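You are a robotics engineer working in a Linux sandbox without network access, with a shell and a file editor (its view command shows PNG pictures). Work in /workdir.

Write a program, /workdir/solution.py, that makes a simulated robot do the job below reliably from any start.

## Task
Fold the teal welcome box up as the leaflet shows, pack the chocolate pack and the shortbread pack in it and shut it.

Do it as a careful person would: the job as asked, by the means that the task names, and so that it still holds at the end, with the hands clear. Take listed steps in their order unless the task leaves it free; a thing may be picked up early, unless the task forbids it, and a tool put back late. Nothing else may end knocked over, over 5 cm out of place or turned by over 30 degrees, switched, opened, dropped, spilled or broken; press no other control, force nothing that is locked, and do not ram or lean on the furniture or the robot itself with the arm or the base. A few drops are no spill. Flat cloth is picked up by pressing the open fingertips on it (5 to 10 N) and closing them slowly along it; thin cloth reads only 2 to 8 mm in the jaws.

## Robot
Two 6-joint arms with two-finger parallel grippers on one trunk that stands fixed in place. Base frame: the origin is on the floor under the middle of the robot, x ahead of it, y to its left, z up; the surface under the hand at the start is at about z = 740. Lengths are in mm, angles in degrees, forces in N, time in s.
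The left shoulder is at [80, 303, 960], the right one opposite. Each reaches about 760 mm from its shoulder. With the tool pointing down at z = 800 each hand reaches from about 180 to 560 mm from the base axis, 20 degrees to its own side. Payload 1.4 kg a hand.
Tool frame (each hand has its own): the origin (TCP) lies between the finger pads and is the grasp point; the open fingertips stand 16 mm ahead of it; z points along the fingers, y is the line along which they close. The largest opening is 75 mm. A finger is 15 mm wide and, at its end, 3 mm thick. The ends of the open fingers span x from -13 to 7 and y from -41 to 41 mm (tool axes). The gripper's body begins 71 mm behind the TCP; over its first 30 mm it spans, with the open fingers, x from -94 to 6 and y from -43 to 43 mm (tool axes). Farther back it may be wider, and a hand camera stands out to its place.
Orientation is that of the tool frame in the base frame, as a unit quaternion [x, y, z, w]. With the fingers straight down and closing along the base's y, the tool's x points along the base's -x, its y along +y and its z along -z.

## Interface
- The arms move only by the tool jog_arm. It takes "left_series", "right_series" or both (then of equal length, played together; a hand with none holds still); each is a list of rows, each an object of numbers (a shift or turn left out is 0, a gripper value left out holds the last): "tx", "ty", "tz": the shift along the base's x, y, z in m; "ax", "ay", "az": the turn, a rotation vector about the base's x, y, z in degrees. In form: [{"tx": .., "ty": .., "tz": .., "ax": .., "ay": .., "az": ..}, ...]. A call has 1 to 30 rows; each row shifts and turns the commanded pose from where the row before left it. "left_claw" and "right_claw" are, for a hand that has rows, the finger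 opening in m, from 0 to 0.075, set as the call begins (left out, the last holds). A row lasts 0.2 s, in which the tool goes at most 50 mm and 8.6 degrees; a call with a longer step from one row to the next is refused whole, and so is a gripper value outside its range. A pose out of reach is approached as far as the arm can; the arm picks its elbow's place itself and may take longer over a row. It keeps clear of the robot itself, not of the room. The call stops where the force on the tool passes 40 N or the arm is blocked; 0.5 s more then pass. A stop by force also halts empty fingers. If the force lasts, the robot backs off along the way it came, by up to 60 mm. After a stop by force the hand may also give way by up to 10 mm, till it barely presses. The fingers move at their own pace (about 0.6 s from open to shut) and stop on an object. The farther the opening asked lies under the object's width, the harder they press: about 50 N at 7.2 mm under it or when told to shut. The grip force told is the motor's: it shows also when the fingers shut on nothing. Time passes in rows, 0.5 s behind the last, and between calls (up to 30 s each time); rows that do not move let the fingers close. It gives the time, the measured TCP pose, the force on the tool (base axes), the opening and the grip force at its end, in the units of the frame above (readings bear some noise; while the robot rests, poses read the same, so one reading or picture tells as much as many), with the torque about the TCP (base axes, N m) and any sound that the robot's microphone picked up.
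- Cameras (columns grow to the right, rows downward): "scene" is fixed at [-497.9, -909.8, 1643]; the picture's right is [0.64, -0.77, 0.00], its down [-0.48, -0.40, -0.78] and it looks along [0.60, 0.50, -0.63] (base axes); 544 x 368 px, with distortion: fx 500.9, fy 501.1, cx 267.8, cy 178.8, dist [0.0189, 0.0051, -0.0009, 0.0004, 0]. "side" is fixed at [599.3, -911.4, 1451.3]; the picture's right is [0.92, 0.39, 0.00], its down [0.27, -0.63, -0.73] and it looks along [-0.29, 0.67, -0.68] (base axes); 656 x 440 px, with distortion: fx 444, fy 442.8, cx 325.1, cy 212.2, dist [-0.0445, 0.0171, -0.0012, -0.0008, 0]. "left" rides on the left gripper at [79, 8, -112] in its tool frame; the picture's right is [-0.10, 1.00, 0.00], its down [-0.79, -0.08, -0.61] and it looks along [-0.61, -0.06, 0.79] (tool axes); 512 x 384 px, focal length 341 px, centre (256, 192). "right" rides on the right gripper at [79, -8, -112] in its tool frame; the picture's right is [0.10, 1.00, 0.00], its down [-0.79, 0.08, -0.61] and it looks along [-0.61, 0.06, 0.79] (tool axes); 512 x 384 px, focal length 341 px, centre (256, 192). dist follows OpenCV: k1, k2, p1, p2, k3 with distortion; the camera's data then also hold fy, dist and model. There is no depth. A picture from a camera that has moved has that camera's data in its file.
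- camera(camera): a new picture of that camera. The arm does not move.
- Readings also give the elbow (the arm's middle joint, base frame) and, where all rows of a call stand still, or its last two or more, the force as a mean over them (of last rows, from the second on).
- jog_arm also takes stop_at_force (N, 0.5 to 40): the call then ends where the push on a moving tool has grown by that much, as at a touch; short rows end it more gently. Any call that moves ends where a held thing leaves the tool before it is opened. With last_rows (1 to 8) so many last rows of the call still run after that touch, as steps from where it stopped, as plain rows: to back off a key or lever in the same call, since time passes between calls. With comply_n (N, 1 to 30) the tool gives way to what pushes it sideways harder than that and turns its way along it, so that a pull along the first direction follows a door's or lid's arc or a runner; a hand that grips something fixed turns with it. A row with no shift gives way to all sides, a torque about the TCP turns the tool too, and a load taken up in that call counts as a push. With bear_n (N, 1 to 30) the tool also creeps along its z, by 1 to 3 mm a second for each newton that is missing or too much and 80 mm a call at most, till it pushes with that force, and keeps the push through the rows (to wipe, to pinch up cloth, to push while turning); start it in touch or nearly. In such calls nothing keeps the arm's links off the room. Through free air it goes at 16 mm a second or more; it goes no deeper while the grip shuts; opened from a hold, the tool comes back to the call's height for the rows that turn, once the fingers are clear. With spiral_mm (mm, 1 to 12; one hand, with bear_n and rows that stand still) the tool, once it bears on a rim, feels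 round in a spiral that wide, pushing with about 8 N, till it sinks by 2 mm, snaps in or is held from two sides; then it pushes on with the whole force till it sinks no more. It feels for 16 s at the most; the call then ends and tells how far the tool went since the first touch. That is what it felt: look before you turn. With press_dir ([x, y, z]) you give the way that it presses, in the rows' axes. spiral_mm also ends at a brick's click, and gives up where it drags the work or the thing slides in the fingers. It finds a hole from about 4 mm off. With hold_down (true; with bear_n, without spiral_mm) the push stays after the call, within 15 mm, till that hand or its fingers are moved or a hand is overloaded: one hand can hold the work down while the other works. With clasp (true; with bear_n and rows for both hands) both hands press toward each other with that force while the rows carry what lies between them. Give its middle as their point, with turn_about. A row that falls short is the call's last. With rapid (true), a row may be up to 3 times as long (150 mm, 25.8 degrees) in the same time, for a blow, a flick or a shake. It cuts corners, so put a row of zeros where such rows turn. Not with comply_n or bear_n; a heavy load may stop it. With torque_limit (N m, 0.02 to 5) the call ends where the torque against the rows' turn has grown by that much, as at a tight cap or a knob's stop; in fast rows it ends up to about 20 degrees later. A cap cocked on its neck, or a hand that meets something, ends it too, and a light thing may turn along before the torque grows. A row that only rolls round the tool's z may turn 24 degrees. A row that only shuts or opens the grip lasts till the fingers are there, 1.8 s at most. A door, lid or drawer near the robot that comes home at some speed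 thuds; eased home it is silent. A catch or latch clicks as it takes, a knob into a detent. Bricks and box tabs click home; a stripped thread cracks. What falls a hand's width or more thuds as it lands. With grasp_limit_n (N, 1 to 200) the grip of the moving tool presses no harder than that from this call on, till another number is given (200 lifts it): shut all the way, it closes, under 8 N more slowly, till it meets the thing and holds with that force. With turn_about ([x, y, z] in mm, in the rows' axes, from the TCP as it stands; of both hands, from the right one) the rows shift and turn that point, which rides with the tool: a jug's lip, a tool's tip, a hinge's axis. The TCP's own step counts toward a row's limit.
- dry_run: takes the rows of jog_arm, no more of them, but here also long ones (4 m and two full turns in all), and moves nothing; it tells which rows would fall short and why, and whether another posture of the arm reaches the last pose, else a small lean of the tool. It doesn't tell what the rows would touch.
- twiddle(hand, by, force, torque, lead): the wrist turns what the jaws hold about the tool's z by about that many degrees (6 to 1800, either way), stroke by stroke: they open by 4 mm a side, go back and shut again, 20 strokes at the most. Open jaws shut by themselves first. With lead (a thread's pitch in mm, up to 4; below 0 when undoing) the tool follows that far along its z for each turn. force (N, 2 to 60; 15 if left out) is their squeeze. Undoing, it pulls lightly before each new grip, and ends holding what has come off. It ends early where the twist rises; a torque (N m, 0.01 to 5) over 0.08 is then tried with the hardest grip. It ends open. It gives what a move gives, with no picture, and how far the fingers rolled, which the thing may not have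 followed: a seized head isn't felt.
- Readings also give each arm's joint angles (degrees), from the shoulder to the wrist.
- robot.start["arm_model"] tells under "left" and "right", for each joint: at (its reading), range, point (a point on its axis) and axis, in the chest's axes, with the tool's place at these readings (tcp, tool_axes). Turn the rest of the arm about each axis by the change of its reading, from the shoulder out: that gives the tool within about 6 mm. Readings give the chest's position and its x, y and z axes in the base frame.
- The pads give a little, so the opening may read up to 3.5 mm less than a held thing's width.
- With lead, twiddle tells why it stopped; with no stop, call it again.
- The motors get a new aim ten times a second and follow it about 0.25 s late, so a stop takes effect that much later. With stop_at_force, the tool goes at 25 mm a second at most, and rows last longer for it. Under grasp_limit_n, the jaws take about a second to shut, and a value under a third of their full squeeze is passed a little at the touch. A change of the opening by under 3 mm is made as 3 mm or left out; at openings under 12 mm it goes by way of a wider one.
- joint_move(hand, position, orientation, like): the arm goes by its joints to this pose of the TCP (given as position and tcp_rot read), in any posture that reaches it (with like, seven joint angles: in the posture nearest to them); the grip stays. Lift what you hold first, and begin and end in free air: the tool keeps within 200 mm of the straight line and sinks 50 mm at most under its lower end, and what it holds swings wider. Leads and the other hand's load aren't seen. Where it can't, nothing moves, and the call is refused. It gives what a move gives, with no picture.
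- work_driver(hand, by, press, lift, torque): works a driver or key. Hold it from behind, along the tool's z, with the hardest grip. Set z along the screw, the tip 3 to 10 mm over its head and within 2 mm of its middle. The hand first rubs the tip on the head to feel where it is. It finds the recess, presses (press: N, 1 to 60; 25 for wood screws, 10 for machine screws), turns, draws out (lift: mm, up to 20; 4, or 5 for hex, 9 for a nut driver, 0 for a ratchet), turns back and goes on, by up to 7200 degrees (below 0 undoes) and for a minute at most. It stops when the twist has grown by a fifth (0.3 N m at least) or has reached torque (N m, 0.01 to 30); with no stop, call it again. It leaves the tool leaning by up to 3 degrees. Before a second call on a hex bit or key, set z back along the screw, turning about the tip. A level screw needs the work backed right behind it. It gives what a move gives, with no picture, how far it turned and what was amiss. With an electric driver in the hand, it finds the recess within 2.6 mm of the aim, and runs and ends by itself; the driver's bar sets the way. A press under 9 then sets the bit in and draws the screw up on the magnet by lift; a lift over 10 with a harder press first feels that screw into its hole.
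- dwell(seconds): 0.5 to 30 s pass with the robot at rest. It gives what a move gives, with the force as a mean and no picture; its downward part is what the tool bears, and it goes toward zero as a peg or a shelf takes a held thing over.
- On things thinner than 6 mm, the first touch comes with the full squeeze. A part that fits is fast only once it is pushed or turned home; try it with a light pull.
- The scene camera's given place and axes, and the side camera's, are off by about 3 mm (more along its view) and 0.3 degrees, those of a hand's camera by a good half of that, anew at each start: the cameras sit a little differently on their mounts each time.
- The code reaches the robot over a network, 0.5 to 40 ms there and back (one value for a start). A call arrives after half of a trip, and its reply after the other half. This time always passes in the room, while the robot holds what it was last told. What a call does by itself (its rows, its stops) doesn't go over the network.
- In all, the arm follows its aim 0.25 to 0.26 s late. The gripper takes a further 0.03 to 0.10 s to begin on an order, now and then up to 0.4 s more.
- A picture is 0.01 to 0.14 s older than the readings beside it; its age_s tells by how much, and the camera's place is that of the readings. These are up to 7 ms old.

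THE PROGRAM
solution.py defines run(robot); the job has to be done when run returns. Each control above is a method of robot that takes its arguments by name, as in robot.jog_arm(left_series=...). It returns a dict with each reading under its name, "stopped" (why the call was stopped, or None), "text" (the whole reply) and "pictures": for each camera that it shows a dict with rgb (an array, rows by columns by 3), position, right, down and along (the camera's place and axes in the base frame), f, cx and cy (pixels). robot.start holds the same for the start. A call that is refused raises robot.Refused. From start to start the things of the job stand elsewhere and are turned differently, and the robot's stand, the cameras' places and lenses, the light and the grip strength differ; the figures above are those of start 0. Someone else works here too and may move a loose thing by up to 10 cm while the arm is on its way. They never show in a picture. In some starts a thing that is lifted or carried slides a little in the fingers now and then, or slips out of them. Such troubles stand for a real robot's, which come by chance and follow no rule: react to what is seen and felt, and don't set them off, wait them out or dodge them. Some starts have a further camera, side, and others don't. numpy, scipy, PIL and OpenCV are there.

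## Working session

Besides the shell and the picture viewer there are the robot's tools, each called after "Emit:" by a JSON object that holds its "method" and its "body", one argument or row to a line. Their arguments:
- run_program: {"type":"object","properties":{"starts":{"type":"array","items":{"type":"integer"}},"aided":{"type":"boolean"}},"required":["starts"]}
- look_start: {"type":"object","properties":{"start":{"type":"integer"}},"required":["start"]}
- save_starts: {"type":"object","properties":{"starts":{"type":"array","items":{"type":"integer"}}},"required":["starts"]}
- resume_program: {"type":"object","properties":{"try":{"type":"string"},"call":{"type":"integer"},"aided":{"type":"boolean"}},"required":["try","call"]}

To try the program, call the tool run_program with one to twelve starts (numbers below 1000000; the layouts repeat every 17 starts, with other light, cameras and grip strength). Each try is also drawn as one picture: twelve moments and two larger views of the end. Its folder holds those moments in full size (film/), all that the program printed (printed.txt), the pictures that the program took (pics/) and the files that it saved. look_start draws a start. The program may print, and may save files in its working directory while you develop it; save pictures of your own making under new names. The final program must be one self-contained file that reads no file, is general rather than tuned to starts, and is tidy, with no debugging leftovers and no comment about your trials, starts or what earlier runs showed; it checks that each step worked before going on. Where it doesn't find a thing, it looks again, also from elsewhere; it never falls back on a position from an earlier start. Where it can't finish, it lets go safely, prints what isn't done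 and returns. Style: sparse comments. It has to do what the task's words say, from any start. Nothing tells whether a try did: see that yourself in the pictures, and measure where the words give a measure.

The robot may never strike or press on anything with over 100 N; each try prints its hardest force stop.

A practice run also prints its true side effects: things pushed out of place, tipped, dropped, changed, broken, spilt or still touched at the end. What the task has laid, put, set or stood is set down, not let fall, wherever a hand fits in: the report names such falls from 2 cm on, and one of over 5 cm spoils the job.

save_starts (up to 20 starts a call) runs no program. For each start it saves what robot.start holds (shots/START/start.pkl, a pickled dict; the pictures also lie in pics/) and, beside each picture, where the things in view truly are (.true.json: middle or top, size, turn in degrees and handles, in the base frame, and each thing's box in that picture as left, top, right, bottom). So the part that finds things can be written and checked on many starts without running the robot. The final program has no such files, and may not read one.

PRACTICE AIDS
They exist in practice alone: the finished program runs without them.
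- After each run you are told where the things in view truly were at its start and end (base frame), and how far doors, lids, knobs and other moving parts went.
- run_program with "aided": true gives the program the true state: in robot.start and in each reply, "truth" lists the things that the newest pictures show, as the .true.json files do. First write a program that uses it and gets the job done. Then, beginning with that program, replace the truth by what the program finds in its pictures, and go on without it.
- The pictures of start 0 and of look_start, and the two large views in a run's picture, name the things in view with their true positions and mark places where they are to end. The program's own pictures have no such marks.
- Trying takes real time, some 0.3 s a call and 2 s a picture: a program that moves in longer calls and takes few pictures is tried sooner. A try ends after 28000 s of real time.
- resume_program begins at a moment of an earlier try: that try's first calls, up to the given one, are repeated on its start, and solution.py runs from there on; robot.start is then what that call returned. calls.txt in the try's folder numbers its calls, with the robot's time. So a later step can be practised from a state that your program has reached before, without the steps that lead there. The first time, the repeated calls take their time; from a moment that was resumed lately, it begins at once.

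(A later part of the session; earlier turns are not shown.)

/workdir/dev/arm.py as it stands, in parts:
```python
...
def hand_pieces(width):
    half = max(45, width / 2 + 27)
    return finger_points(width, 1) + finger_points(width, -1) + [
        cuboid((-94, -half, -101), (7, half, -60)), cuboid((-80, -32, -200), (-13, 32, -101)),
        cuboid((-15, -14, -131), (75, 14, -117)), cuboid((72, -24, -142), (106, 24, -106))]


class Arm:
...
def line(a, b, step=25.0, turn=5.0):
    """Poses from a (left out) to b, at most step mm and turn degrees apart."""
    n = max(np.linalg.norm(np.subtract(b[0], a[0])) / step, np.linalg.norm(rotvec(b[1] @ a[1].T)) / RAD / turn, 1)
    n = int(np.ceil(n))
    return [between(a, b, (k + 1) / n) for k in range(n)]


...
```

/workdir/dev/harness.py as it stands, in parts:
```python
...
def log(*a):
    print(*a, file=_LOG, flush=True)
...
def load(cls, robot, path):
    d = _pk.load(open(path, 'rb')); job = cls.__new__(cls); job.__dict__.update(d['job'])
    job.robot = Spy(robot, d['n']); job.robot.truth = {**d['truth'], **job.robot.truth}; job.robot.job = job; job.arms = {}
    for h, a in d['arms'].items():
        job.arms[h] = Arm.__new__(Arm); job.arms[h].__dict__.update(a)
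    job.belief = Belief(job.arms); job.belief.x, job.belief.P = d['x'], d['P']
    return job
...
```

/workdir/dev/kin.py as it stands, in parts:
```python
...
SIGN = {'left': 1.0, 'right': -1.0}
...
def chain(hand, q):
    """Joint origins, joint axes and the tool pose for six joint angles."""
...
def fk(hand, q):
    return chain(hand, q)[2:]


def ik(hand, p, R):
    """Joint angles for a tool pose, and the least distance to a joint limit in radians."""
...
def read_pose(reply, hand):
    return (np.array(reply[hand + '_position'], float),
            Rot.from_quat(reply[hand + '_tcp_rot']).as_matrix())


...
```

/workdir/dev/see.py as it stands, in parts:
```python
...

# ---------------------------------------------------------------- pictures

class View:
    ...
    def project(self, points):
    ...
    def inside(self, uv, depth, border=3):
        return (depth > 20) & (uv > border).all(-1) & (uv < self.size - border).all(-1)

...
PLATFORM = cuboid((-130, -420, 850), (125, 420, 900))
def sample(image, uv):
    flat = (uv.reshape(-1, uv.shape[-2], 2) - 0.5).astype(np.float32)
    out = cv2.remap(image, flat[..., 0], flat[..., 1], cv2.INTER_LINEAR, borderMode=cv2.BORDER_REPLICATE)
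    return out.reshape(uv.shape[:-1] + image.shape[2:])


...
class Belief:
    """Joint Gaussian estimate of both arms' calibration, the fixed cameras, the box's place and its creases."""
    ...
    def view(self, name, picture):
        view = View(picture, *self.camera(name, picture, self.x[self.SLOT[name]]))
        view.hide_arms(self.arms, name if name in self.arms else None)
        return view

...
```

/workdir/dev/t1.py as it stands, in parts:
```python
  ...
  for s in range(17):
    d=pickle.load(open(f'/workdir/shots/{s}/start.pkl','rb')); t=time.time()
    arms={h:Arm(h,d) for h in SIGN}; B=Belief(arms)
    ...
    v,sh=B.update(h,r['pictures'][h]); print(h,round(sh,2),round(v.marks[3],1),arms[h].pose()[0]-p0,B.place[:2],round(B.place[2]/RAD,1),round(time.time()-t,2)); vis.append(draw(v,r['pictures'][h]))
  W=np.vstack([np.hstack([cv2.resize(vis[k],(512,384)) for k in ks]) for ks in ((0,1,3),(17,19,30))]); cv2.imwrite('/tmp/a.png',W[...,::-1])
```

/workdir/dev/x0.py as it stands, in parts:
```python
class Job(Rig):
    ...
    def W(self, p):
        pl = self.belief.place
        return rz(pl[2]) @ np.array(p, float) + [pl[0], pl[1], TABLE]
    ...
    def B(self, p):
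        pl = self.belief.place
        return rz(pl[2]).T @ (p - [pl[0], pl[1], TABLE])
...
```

Emit:
{"method": "run_program", "body": {
  "starts": [10],
  "aided": true
}}

```text
start 10: the program ran to its end; ended at 99 s after 75 calls; force stops 0; side effects: gift is still touched; picture: runs/005_start10/film.png
truly, at the start (base frame, mm): teal welcome box middle [354.0, -43.0, 741.0], turned 177.0 degrees; chocolate pack middle [479.0, 314.0, 749.0], turned 81.0 degrees; teal welcome box inside top [354.0, -45.0, 743.0], turned 177.0 degrees; shortbread pack middle [265.0, 203.0, 750.0], turned 0.0 degrees; teal welcome box right side middle [238.0, -37.0, 741.0], turned to 0.0 degrees (shut 90.0, open 0.0); teal welcome box inner wall middle [363.0, 118.0, 741.0], turned to 0.0 degrees (shut 90.0, open 0.0); teal welcome box right front ear middle [244.0, 70.0, 741.0], turned to -0.0 degrees (shut 90.0, open 0.0); teal welcome box wall top middle [362.0, 91.0, 741.0], turned to -0.0 degrees (shut 90.0, open 0.0); teal welcome box right back ear middle [232.0, -142.0, 741.0], turned to 0.0 degrees (shut 90.0, open 0.0); teal welcome box front wall middle [360.0, 63.0, 741.0], turned to -0.0 degrees (shut 90.0, open 0.0); teal welcome box back wall middle [348.0, -150.0, 741.0], turned to -0.0 degrees (shut 90.0, open 0.0); teal welcome box left side middle [470.0, -50.0, 741.0], turned to 0.0 degrees (shut 90.0, open 0.0); teal welcome box right lid wing middle [237.0, -248.0, 741.0], turned to 0.0 degrees (shut 90.0, open 0.0); teal welcome box left front ear middle [476.0, 57.0, 741.0], turned to -0.0 degrees (shut 90.0, open 0.0); teal welcome box left back ear middle [464.0, -155.0, 741.0], turned to 0.0 degrees (shut 90.0, open 0.0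); teal welcome box lid middle [342.0, -250.0, 741.0], turned to 0.0 degrees (shut 90.0, open 0.0)
truly, at the end (base frame, mm): teal welcome box middle [353.0, -44.0, 741.0], turned 176.0 degrees; chocolate pack middle [479.0, 314.0, 749.0], turned 81.0 degrees; teal welcome box inside top [353.0, -46.0, 743.0], turned 176.0 degrees; shortbread pack middle [265.0, 203.0, 750.0], turned 0.0 degrees; teal welcome box left side middle [469.0, -52.0, 742.0], turned to 0.6 degrees (shut 90.0, open 0.0); teal welcome box front wall middle [360.0, 62.0, 741.0], turned to 0.0 degrees (shut 90.0, open 0.0); teal welcome box right front ear middle [244.0, 71.0, 742.0], turned to 0.0 degrees (shut 90.0, open 0.0); teal welcome box right side middle [237.0, -36.0, 741.0], turned to 0.0 degrees (shut 90.0, open 0.0); teal welcome box wall top middle [362.0, 90.0, 742.0], turned to -0.0 degrees (shut 90.0, open 0.0); teal welcome box left back ear middle [461.0, -157.0, 742.0], turned to -0.0 degrees (shut 90.0, open 0.0); teal welcome box inner wall middle [364.0, 117.0, 742.0], turned to -0.0 degrees (shut 90.0, open 0.0); teal welcome box left front ear middle [476.0, 55.0, 742.0], turned to -0.0 degrees (shut 90.0, open 0.0); teal welcome box back wall middle [346.0, -150.0, 741.0], turned to 0.0 degrees (shut 90.0, open 0.0); teal welcome box right back ear middle [230.0, -141.0, 742.0], turned to 0.0 degrees (shut 90.0, open 0.0); teal welcome box left lid wing middle [444.0, -261.0, 742.0], turned to -0.0 degrees (shut 90.0, open 0.0); teal welcome box lid middle [339.0, -251.0, 742.0], turned to -0.0 degrees (shut 90.0, open 0.0)
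truly, parts that move: teal welcome box right side turns from 90 (shut) to 0 (open) degrees: 0 at the start, 0 to 0 on the way, 0 at the end; teal welcome box inner wall turns from 90 (shut) to 0 (open) degrees: 0 at the start, 0 to 0 on the way, -0 at the end; teal welcome box right front ear turns from 90 (shut) to 0 (open) degrees: -0 at the start, -0 to -0 on the way, 0 at the end; teal welcome box wall top turns from 90 (shut) to 0 (open) degrees: -0 at the start, -0 to -0 on the way, -0 at the end; teal welcome box right back ear turns from 90 (shut) to 0 (open) degrees: 0 at the start, 0 to 0 on the way, 0 at the end; teal welcome box front wall turns from 90 (shut) to 0 (open) degrees: -0 at the start, -0 to -0 on the way, 0 at the end; teal welcome box back wall turns from 90 (shut) to 0 (open) degrees: -0 at the start, -0 to -0 on the way, 0 at the end; teal welcome box left side turns from 90 (shut) to 0 (open) degrees: 0 at the start, 0 to 2.7 on the way, 0.6 at the end
```

```bash
cd /workdir/runs; cat $(ls -d * | tail -1)/log.txt
```

```text
look 3 left 1.0 [355.3 -39.5] 176.8
skip left (0, 60) [-50.6  73.  -76.2  99.9  -9.3 -35.6] [349.  -98.9 896.4]
skip left (-90, -100) [-39.8  74.8 -76.2  97.5  10.1 -46.8] [426.9  19.3 856.8]
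skip left (-80, 100) [-48.8  80.  -76.2  96.4  -9.5  27.7] [ 454.7 -130.3  845.2]
look 5 left 1.0 [353.4 -39.5] 176.9
skip left (60, 120) [-73.3  77.6 -76.2  97.   14.9 -41. ] [ 242.9 -176.8  849.8]
skip right (0, -110) [ 49.9  71.4 -76.2 104.2   1.7   9.8] [345.4  58.7 901. ]
look 8 right 1.03 [353.1 -39.7] 176.9
skip right (-90, -100) [ 45.1  77.3 -76.2 100.3  -5.6  58.7] [424.6  91.3 856.8]
skip right (-80, 100) [ 22.5  66.7 -54.   93.9   5.5 -46.6] [ 452.7 -157.4  845.2]
skip right (90, -100) [ 69.6  69.1 -54.   89.4  -9.9 -36. ] [263.1  80.2 832.7]
look 10 right 1.01 [353.  -39.8] 176.9
look 12 scene 0.9 [353.2 -39.8] 176.9
look 13 side 0.95 [355.  -42.1] 176.8
== checkpoint cal call 13 t 21.4
settle 1.1465745135149252
[ 50.5 -59.6  23.6] [-0.7 -0.4  3.5]
hold 2 [ 51.9 -61.1  16.4] [-0.5 -1.1  4.6]
hold 4 [ 52.1 -61.1  16. ] [-1.3  0.   6.7]
hold 6 [ 52.1 -61.   16. ] [ 1.4 -3.1  8.1]
hold 8 [ 52.4 -61.1  15.7] [ 2.4 -4.5 11.1]
[ 22.8  57.9 -20.8  60.8   7.5 118. ]
   ! 24 jog_arm right hand out of reach, approached as far as the arm can: row 18 (row 18: the arm would meet the other arm; short by 6.0 mm and 2.0 degrees)
   ! 28 jog_arm right hand out of reach, approached as far as the arm can: row 1 (row 1: joint 6 at its end (1 is at the shoulder); short by 9.0 mm and 2.0 degrees)
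settle 2.6944789238390436 [-146.7   19.6   11.6]
look 31 right 0.91 [354.7 -42.1] 176.8
   ! 33 jog_arm right hand out of reach, approached as far as the arm can: row 1 (row 1: joint 6 at its end (1 is at the shoulder); short by 20.0 mm and 1.0 degrees)
   ! 35 jog_arm right hand out of reach, approached as far as the arm can: row 2 (row 2: joint 6 at its end (1 is at the shoulder); short by 21.0 mm and 3.0 degrees)
settle 30.774131072303884 [-171.1   11.2   24.3]
down [-154.2   19.2    1.7] [8.9 2.  7.7]
== checkpoint down call 37 t 51.7
in [-144.9   19.4    2.1] [13.1  3.9 -1.4] T 354,-43,741 y177 t0 
3 [-138.5   19.6    2.1] [ 2.1 -0.5 -4.8] T 354,-43,741 y177 t0 
8 [-139.2   19.5    3.8] [ 0.1 -2.  -4.5] T 354,-43,741 y177 t0 side-=2
15 [-137.9   21.9    4.9] [ 9.8  2.6 -4.6] T 353,-44,741 y176 t0 side-=3
25 [-123.5   23.9    9.2] [10.7  4.1 -3.4] T 353,-44,741 y176 t0 
   ! 46 jog_arm right hand out of reach, approached as far as the arm can: row 2 (row 2: the arm would meet the other arm; short by 8.0 mm and 1.0 degrees)
35 [-122.9   23.9   13.6] [11.6  4.6 -4.1] T 353,-44,741 y176 t0 
   ! 48 jog_arm right hand out of reach, approached as far as the arm can: row 3 (row 3: the arm would meet the other arm; short by 5.0 mm and 1.0 degrees)
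45 [-115.    25.9   11.5] [11.7  4.3 -3.1] T 353,-44,741 y176 t0 
   ! 52 jog_arm right hand out of reach, approached as far as the arm can: row 2 (row 2: the arm would meet the other arm; short by 4.0 mm and 1.0 degrees)
55 [-112.6   25.1   12.8] [ 8.9  2.8 -3.3] T 353,-44,741 y176 t0 
   ! 54 jog_arm right hand out of reach, approached as far as the arm can: row 2 (row 2: the arm would meet the other arm; short by 6.0 mm and 1.0 degrees)
65 [-111.3   24.4   12.4] [11.1  4.1 -3.2] T 353,-44,741 y176 t0 
   ! 56 jog_arm right hand out of reach, approached as far as the arm can: row 2 (row 2: the arm would meet the other arm; short by 6.0 mm and 1.0 degrees)
push 0 [-106.9   21.3   13.2] [10.4  3.6 -3.3] T 353,-44,741 y176 t0 
  back [-135.8   17.7   31.9] T 353,-44,741 y176 t0 
   ! 59 jog_arm right hand out of reach, approached as far as the arm can: row 1 (row 1: the arm would meet the other arm; short by 8.0 mm and 2.0 degrees)
push -10 [-135.5   17.2   31.8] [8.  2.6 0. ] T 353,-44,741 y176 t0 
  back [-132.    19.6   28.9] T 353,-44,741 y176 t0 
   ! 62 jog_arm right hand out of reach, approached as far as the arm can: row 1 (row 1: the arm would meet the other arm; short by 14.0 mm and 3.0 degrees)
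push -20 [-131.9   21.9   28.8] [ 7.   3.4 -1.1] T 353,-44,741 y176 t0 
  back [-136.5   15.1   33.9] T 353,-44,741 y176 t0 
   ! 65 jog_arm right hand out of reach, approached as far as the arm can: row 1 (row 1: the arm would meet the other arm; short by 6.0 mm and 1.0 degrees)
push -30 [-133.2   16.6   29.3] [ 8.1  2.4 -1.9] T 353,-44,741 y176 t0 
  back [-137.    17.4   34.8] T 353,-44,741 y176 t0 
   ! 68 jog_arm right hand out of reach, approached as far as the arm can: row 1 (row 1: the arm would meet the other arm; short by 6.0 mm and 1.0 degrees)
push -38 [-136.7   17.9   34.2] [ 8.9  3.4 -0.7] T 353,-44,741 y176 t0 
  back [-136.1   16.7   34.1] T 353,-44,741 y176 t0 
T 353,-44,741 y176 t0 
   ! 72 jog_arm right hand out of reach, approached as far as the arm can: row 1 (row 1: the arm would meet the other arm; short by 21.0 mm and 1.0 degrees)
T 353,-44,741 y176 t0 
== checkpoint end call 75 t 98.5
```

```bash
cd /workdir/dev && cat > t2.py <<'EOF'
from see import *
import pickle
vis=[]
xs,ys=np.meshgrid(np.arange(1000,-50,-3.5),np.arange(600,-750,-3.5),indexing='ij')
G=np.stack([xs,ys,xs*0+740],-1)
for s in range(17):
    d=pickle.load(open(f'/workdir/shots/{s}/start.pkl','rb'))
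    arms={h:Arm(h,d) for h in SIGN}; B=Belief(arms); im=np.zeros(G.shape,np.float32)
    for c in ('scene','side'):
        v=B.view(c,d['pictures'][c]); uv,z=v.project(G); ok=v.inside(uv,z)&((sample(v.hidden,uv)==0)|(im.sum(-1)==0)); a=sample(v.rgb,uv); a*=170/np.percentile(v.rgb,85)
        im[ok]=a[ok]
    im=np.clip(im,0,255).astype(np.uint8)
    for x in range(0,1000,200): cv2.line(im,(0,int((1000-x)/3.5)),(400,int((1000-x)/3.5)),(255,0,0) if x==400 else (255,255,255))
    for y in range(-600,600,300): cv2.line(im,(int((600-y)/3.5),0),(int((600-y)/3.5),400),(255,0,0) if y==0 else (255,255,255))
    cv2.putText(im,str(s),(5,25),0,.9,(255,255,0),2); vis.append(im)
vis+=[im*0]*3
cv2.imwrite('/tmp/a.png',np.vstack([np.hstack(vis[k:k+5]) for k in range(0,20,5)])[...,::-1])
EOF
python3 t2.py
```

```text
(no output)
```

View /tmp/a.png

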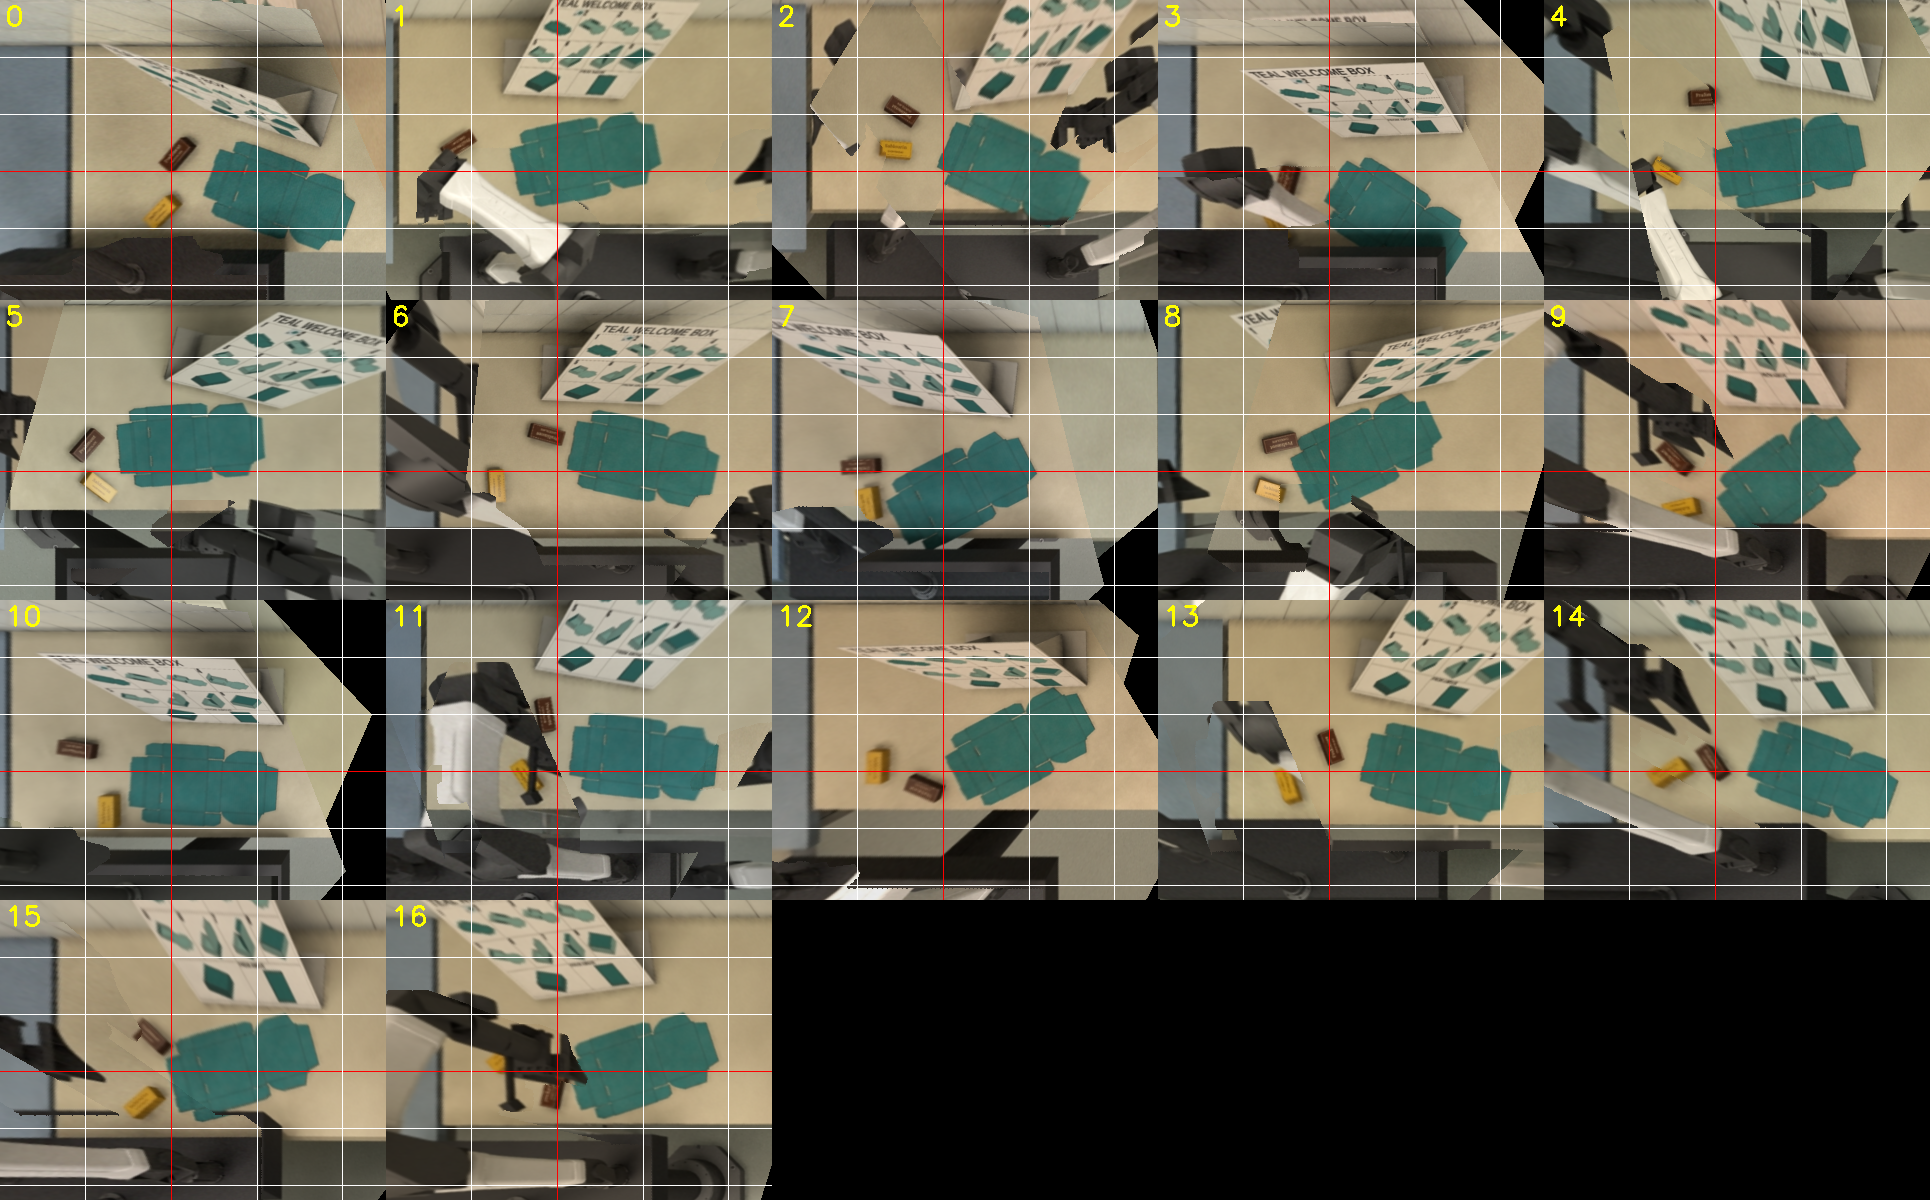

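```bash
cd /workdir/dev && cat > geo.py <<'EOF'
from see import *
from scipy.spatial import cKDTree, ConvexHull
from functools import lru_cache
np.set_printoptions(precision=1,suppress=True,linewidth=200)
def surf(piece,step=7):
    H=ConvexHull(piece); out=[]
    for s in H.simplices:
        a,b,c=piece[s]; n=int(max(np.linalg.norm(b-a),np.linalg.norm(c-a),np.linalg.norm(c-b))/step)+1
        i,j=np.indices((n+1,n+1)).reshape(2,-1); k=i+j<=n
        out.append(a+np.outer(i[k],b-a)/n+np.outer(j[k],c-a)/n)
    P=np.vstack(out); return P[np.unique(np.round(P/step*1.5),axis=0,return_index=True)[1]]
@lru_cache(None)
def hand_cloud(w):
    ps=hand_pieces(w); S=[np.vstack([p,surf(p,5 if i<8 else 12)]) for i,p in enumerate(ps)]
    return np.vstack(S),np.concatenate([[i]*len(s) for i,s in enumerate(S)])
PN=['f+']*4+['f-']*4+['body','cyl','bar','cam']
def arm_balls(h,q):
    o,ax,p,R=chain(h,q); out=[]
    for a,b,r in ((o[1],o[2],42),(o[2],o[3],40),(o[3],o[4],42)):
        out+=[np.r_[a+(b-a)*t,r] for t in np.linspace(0,1,7)]
    out+=[np.r_[o[4]+ax[4]*t,34] for t in (25,50)]
    return np.array(out)
def gap(ql,wl,qr,wr):
    cl=[]
    for h,q,w in (('left',ql,wl),('right',qr,wr)):
        p,R=fk(h,q); P,I=hand_cloud(int(w)); cl.append((P@R.T+p,I,arm_balls(h,q)))
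    (A,IA,BA),(Bb,IB,BB)=cl
    d,i=cKDTree(A).query(Bb[::2]); k=d.argmin(); res=[(d[k],PN[IA[i[k]]],PN[IB[::2][k]])]
    res.append(((np.linalg.norm(BA[:,None,:3]-BB[None,:,:3],axis=2)-BA[:,None,3]-BB[None,:,3]).min(),'arm','arm'))
    res.append(((np.linalg.norm(BA[:,None,:3]-Bb[None,::4],axis=2)-BA[:,None,3]).min(),'arm','hand'))
    res.append(((np.linalg.norm(BB[:,None,:3]-A[None,::4],axis=2)-BB[:,None,3]).min(),'hand','arm'))
    return sorted((round(float(r[0])),)+r[1:] for r in res)
if __name__=='__main__':
    import pickle
    for n,name,k,r,st in pickle.load(open('/workdir/runs/005_start10/trace.pkl','rb')):
        if 'left_position' in r: ql=ik('left',*read_pose(r,'left'))[0]
        if 'right_position' in r and n>38 and n<60:
            qr=ik('right',*read_pose(r,'right'))[0]
            print(n,'other arm' in r['text'],gap(ql,0,qr,75)[:2],gap(ik('left',*st['left'][0])[0],0,ik('right',*st['right'][0])[0],75)[:2])
    L=pickle.load(open('/workdir/runs/003_start10/log.pkl','rb'))
    for k,h,c,r in L:
        if k=='go' and c[0][0]<275 and c[0][2]<940:
            P,I=hand_cloud(75); W=P@c[1].T+c[0]; d=np.linalg.norm(np.maximum(np.maximum(PLATFORM.min(0)-W,W-PLATFORM.max(0)),0),axis=1); print(h,'body' in r['text'],W[d.argmin()],PN[I[d.argmin()]],round(d.min()))
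EOF
python3 geo.py
```

```text
39 False [(33, 'f+', 'f-'), (43, 'arm', 'hand')] [(18, 'arm', 'hand'), (30, 'body', 'f-')]
40 False [(30, 'f+', 'f-'), (40, 'arm', 'hand')] [(17, 'arm', 'hand'), (32, 'body', 'f-')]
41 False [(30, 'f+', 'f-'), (39, 'arm', 'hand')] [(16, 'arm', 'hand'), (33, 'body', 'f-')]
42 False [(30, 'f+', 'f-'), (37, 'arm', 'hand')] [(10, 'arm', 'hand'), (30, 'body', 'f-')]
45 False [(21, 'f-', 'f-'), (25, 'arm', 'hand')] [(6, 'arm', 'hand'), (28, 'body', 'f-')]
46 True [(21, 'body', 'f-'), (22, 'arm', 'hand')] [(1, 'arm', 'hand'), (26, 'body', 'f-')]
47 False [(21, 'body', 'f-'), (23, 'arm', 'hand')] [(14, 'arm', 'hand'), (32, 'body', 'f-')]
48 True [(17, 'body', 'f-'), (20, 'arm', 'hand')] [(0, 'arm', 'hand'), (24, 'f+', 'f-')]
51 False [(17, 'body', 'f-'), (21, 'arm', 'hand')] [(10, 'arm', 'hand'), (28, 'body', 'f-')]
52 True [(14, 'body', 'f-'), (17, 'arm', 'hand')] [(-4, 'arm', 'hand'), (25, 'body', 'f-')]
53 False [(15, 'body', 'f-'), (18, 'arm', 'hand')] [(7, 'arm', 'hand'), (25, 'body', 'f-')]
54 True [(13, 'body', 'f-'), (16, 'arm', 'hand')] [(-12, 'arm', 'hand'), (19, 'body', 'f-')]
55 False [(13, 'body', 'f-'), (17, 'arm', 'hand')] [(5, 'arm', 'hand'), (24, 'body', 'f-')]
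56 True [(8, 'body', 'f-'), (12, 'arm', 'hand')] [(-28, 'arm', 'hand'), (2, 'body', 'f-')]
57 False [(7, 'f-', 'f-'), (13, 'arm', 'hand')] [(-1, 'arm', 'hand'), (18, 'body', 'f-')]
58 False [(20, 'arm', 'hand'), (29, 'body', 'f-')] [(20, 'arm', 'hand'), (40, 'body', 'f-')]
59 True [(19, 'arm', 'hand'), (28, 'body', 'f-')] [(-26, 'arm', 'hand'), (1, 'body', 'f-')]
left False [ 130.1 -185.5  919.4] f- 20
left False [167.6  32.4 945.9] f- 63
left False [133.9 108.7 977.7] cam 78
right False [ 160.3 -238.5  907.5] cam 36
right False [164.2  76.5 925.4] body 47
right False [147.7  13.7 909.7] f+ 25
right False [ 163.3 -214.2  914.1] cam 41
right True [122.   30.3 865.4] f+ 0
right False [135.5 -59.8 895.3] body 10
right True [ 123.7 -107.1  859.7] f+ 0
right False [ 125.2 -126.7  947.2] cam 47
right False [112.  -30.  922.3] cam 22
right False [138.7 150.6 953.1] cam 55
right False [242.4 -69.3 860.5] f+ 117
right False [236.5 -69.6 858.8] f+ 112
right False [230.7 -70.  857.2] f+ 106
right False [236.5 -69.6 858.8] f+ 112
right False [242.4 -69.3 860.5] f+ 117
right False [242.4 -69.3 860.5] f+ 117
right False [236.5 -69.6 858.8] f+ 112
right False [230.7 -70.  857.2] f+ 106
```

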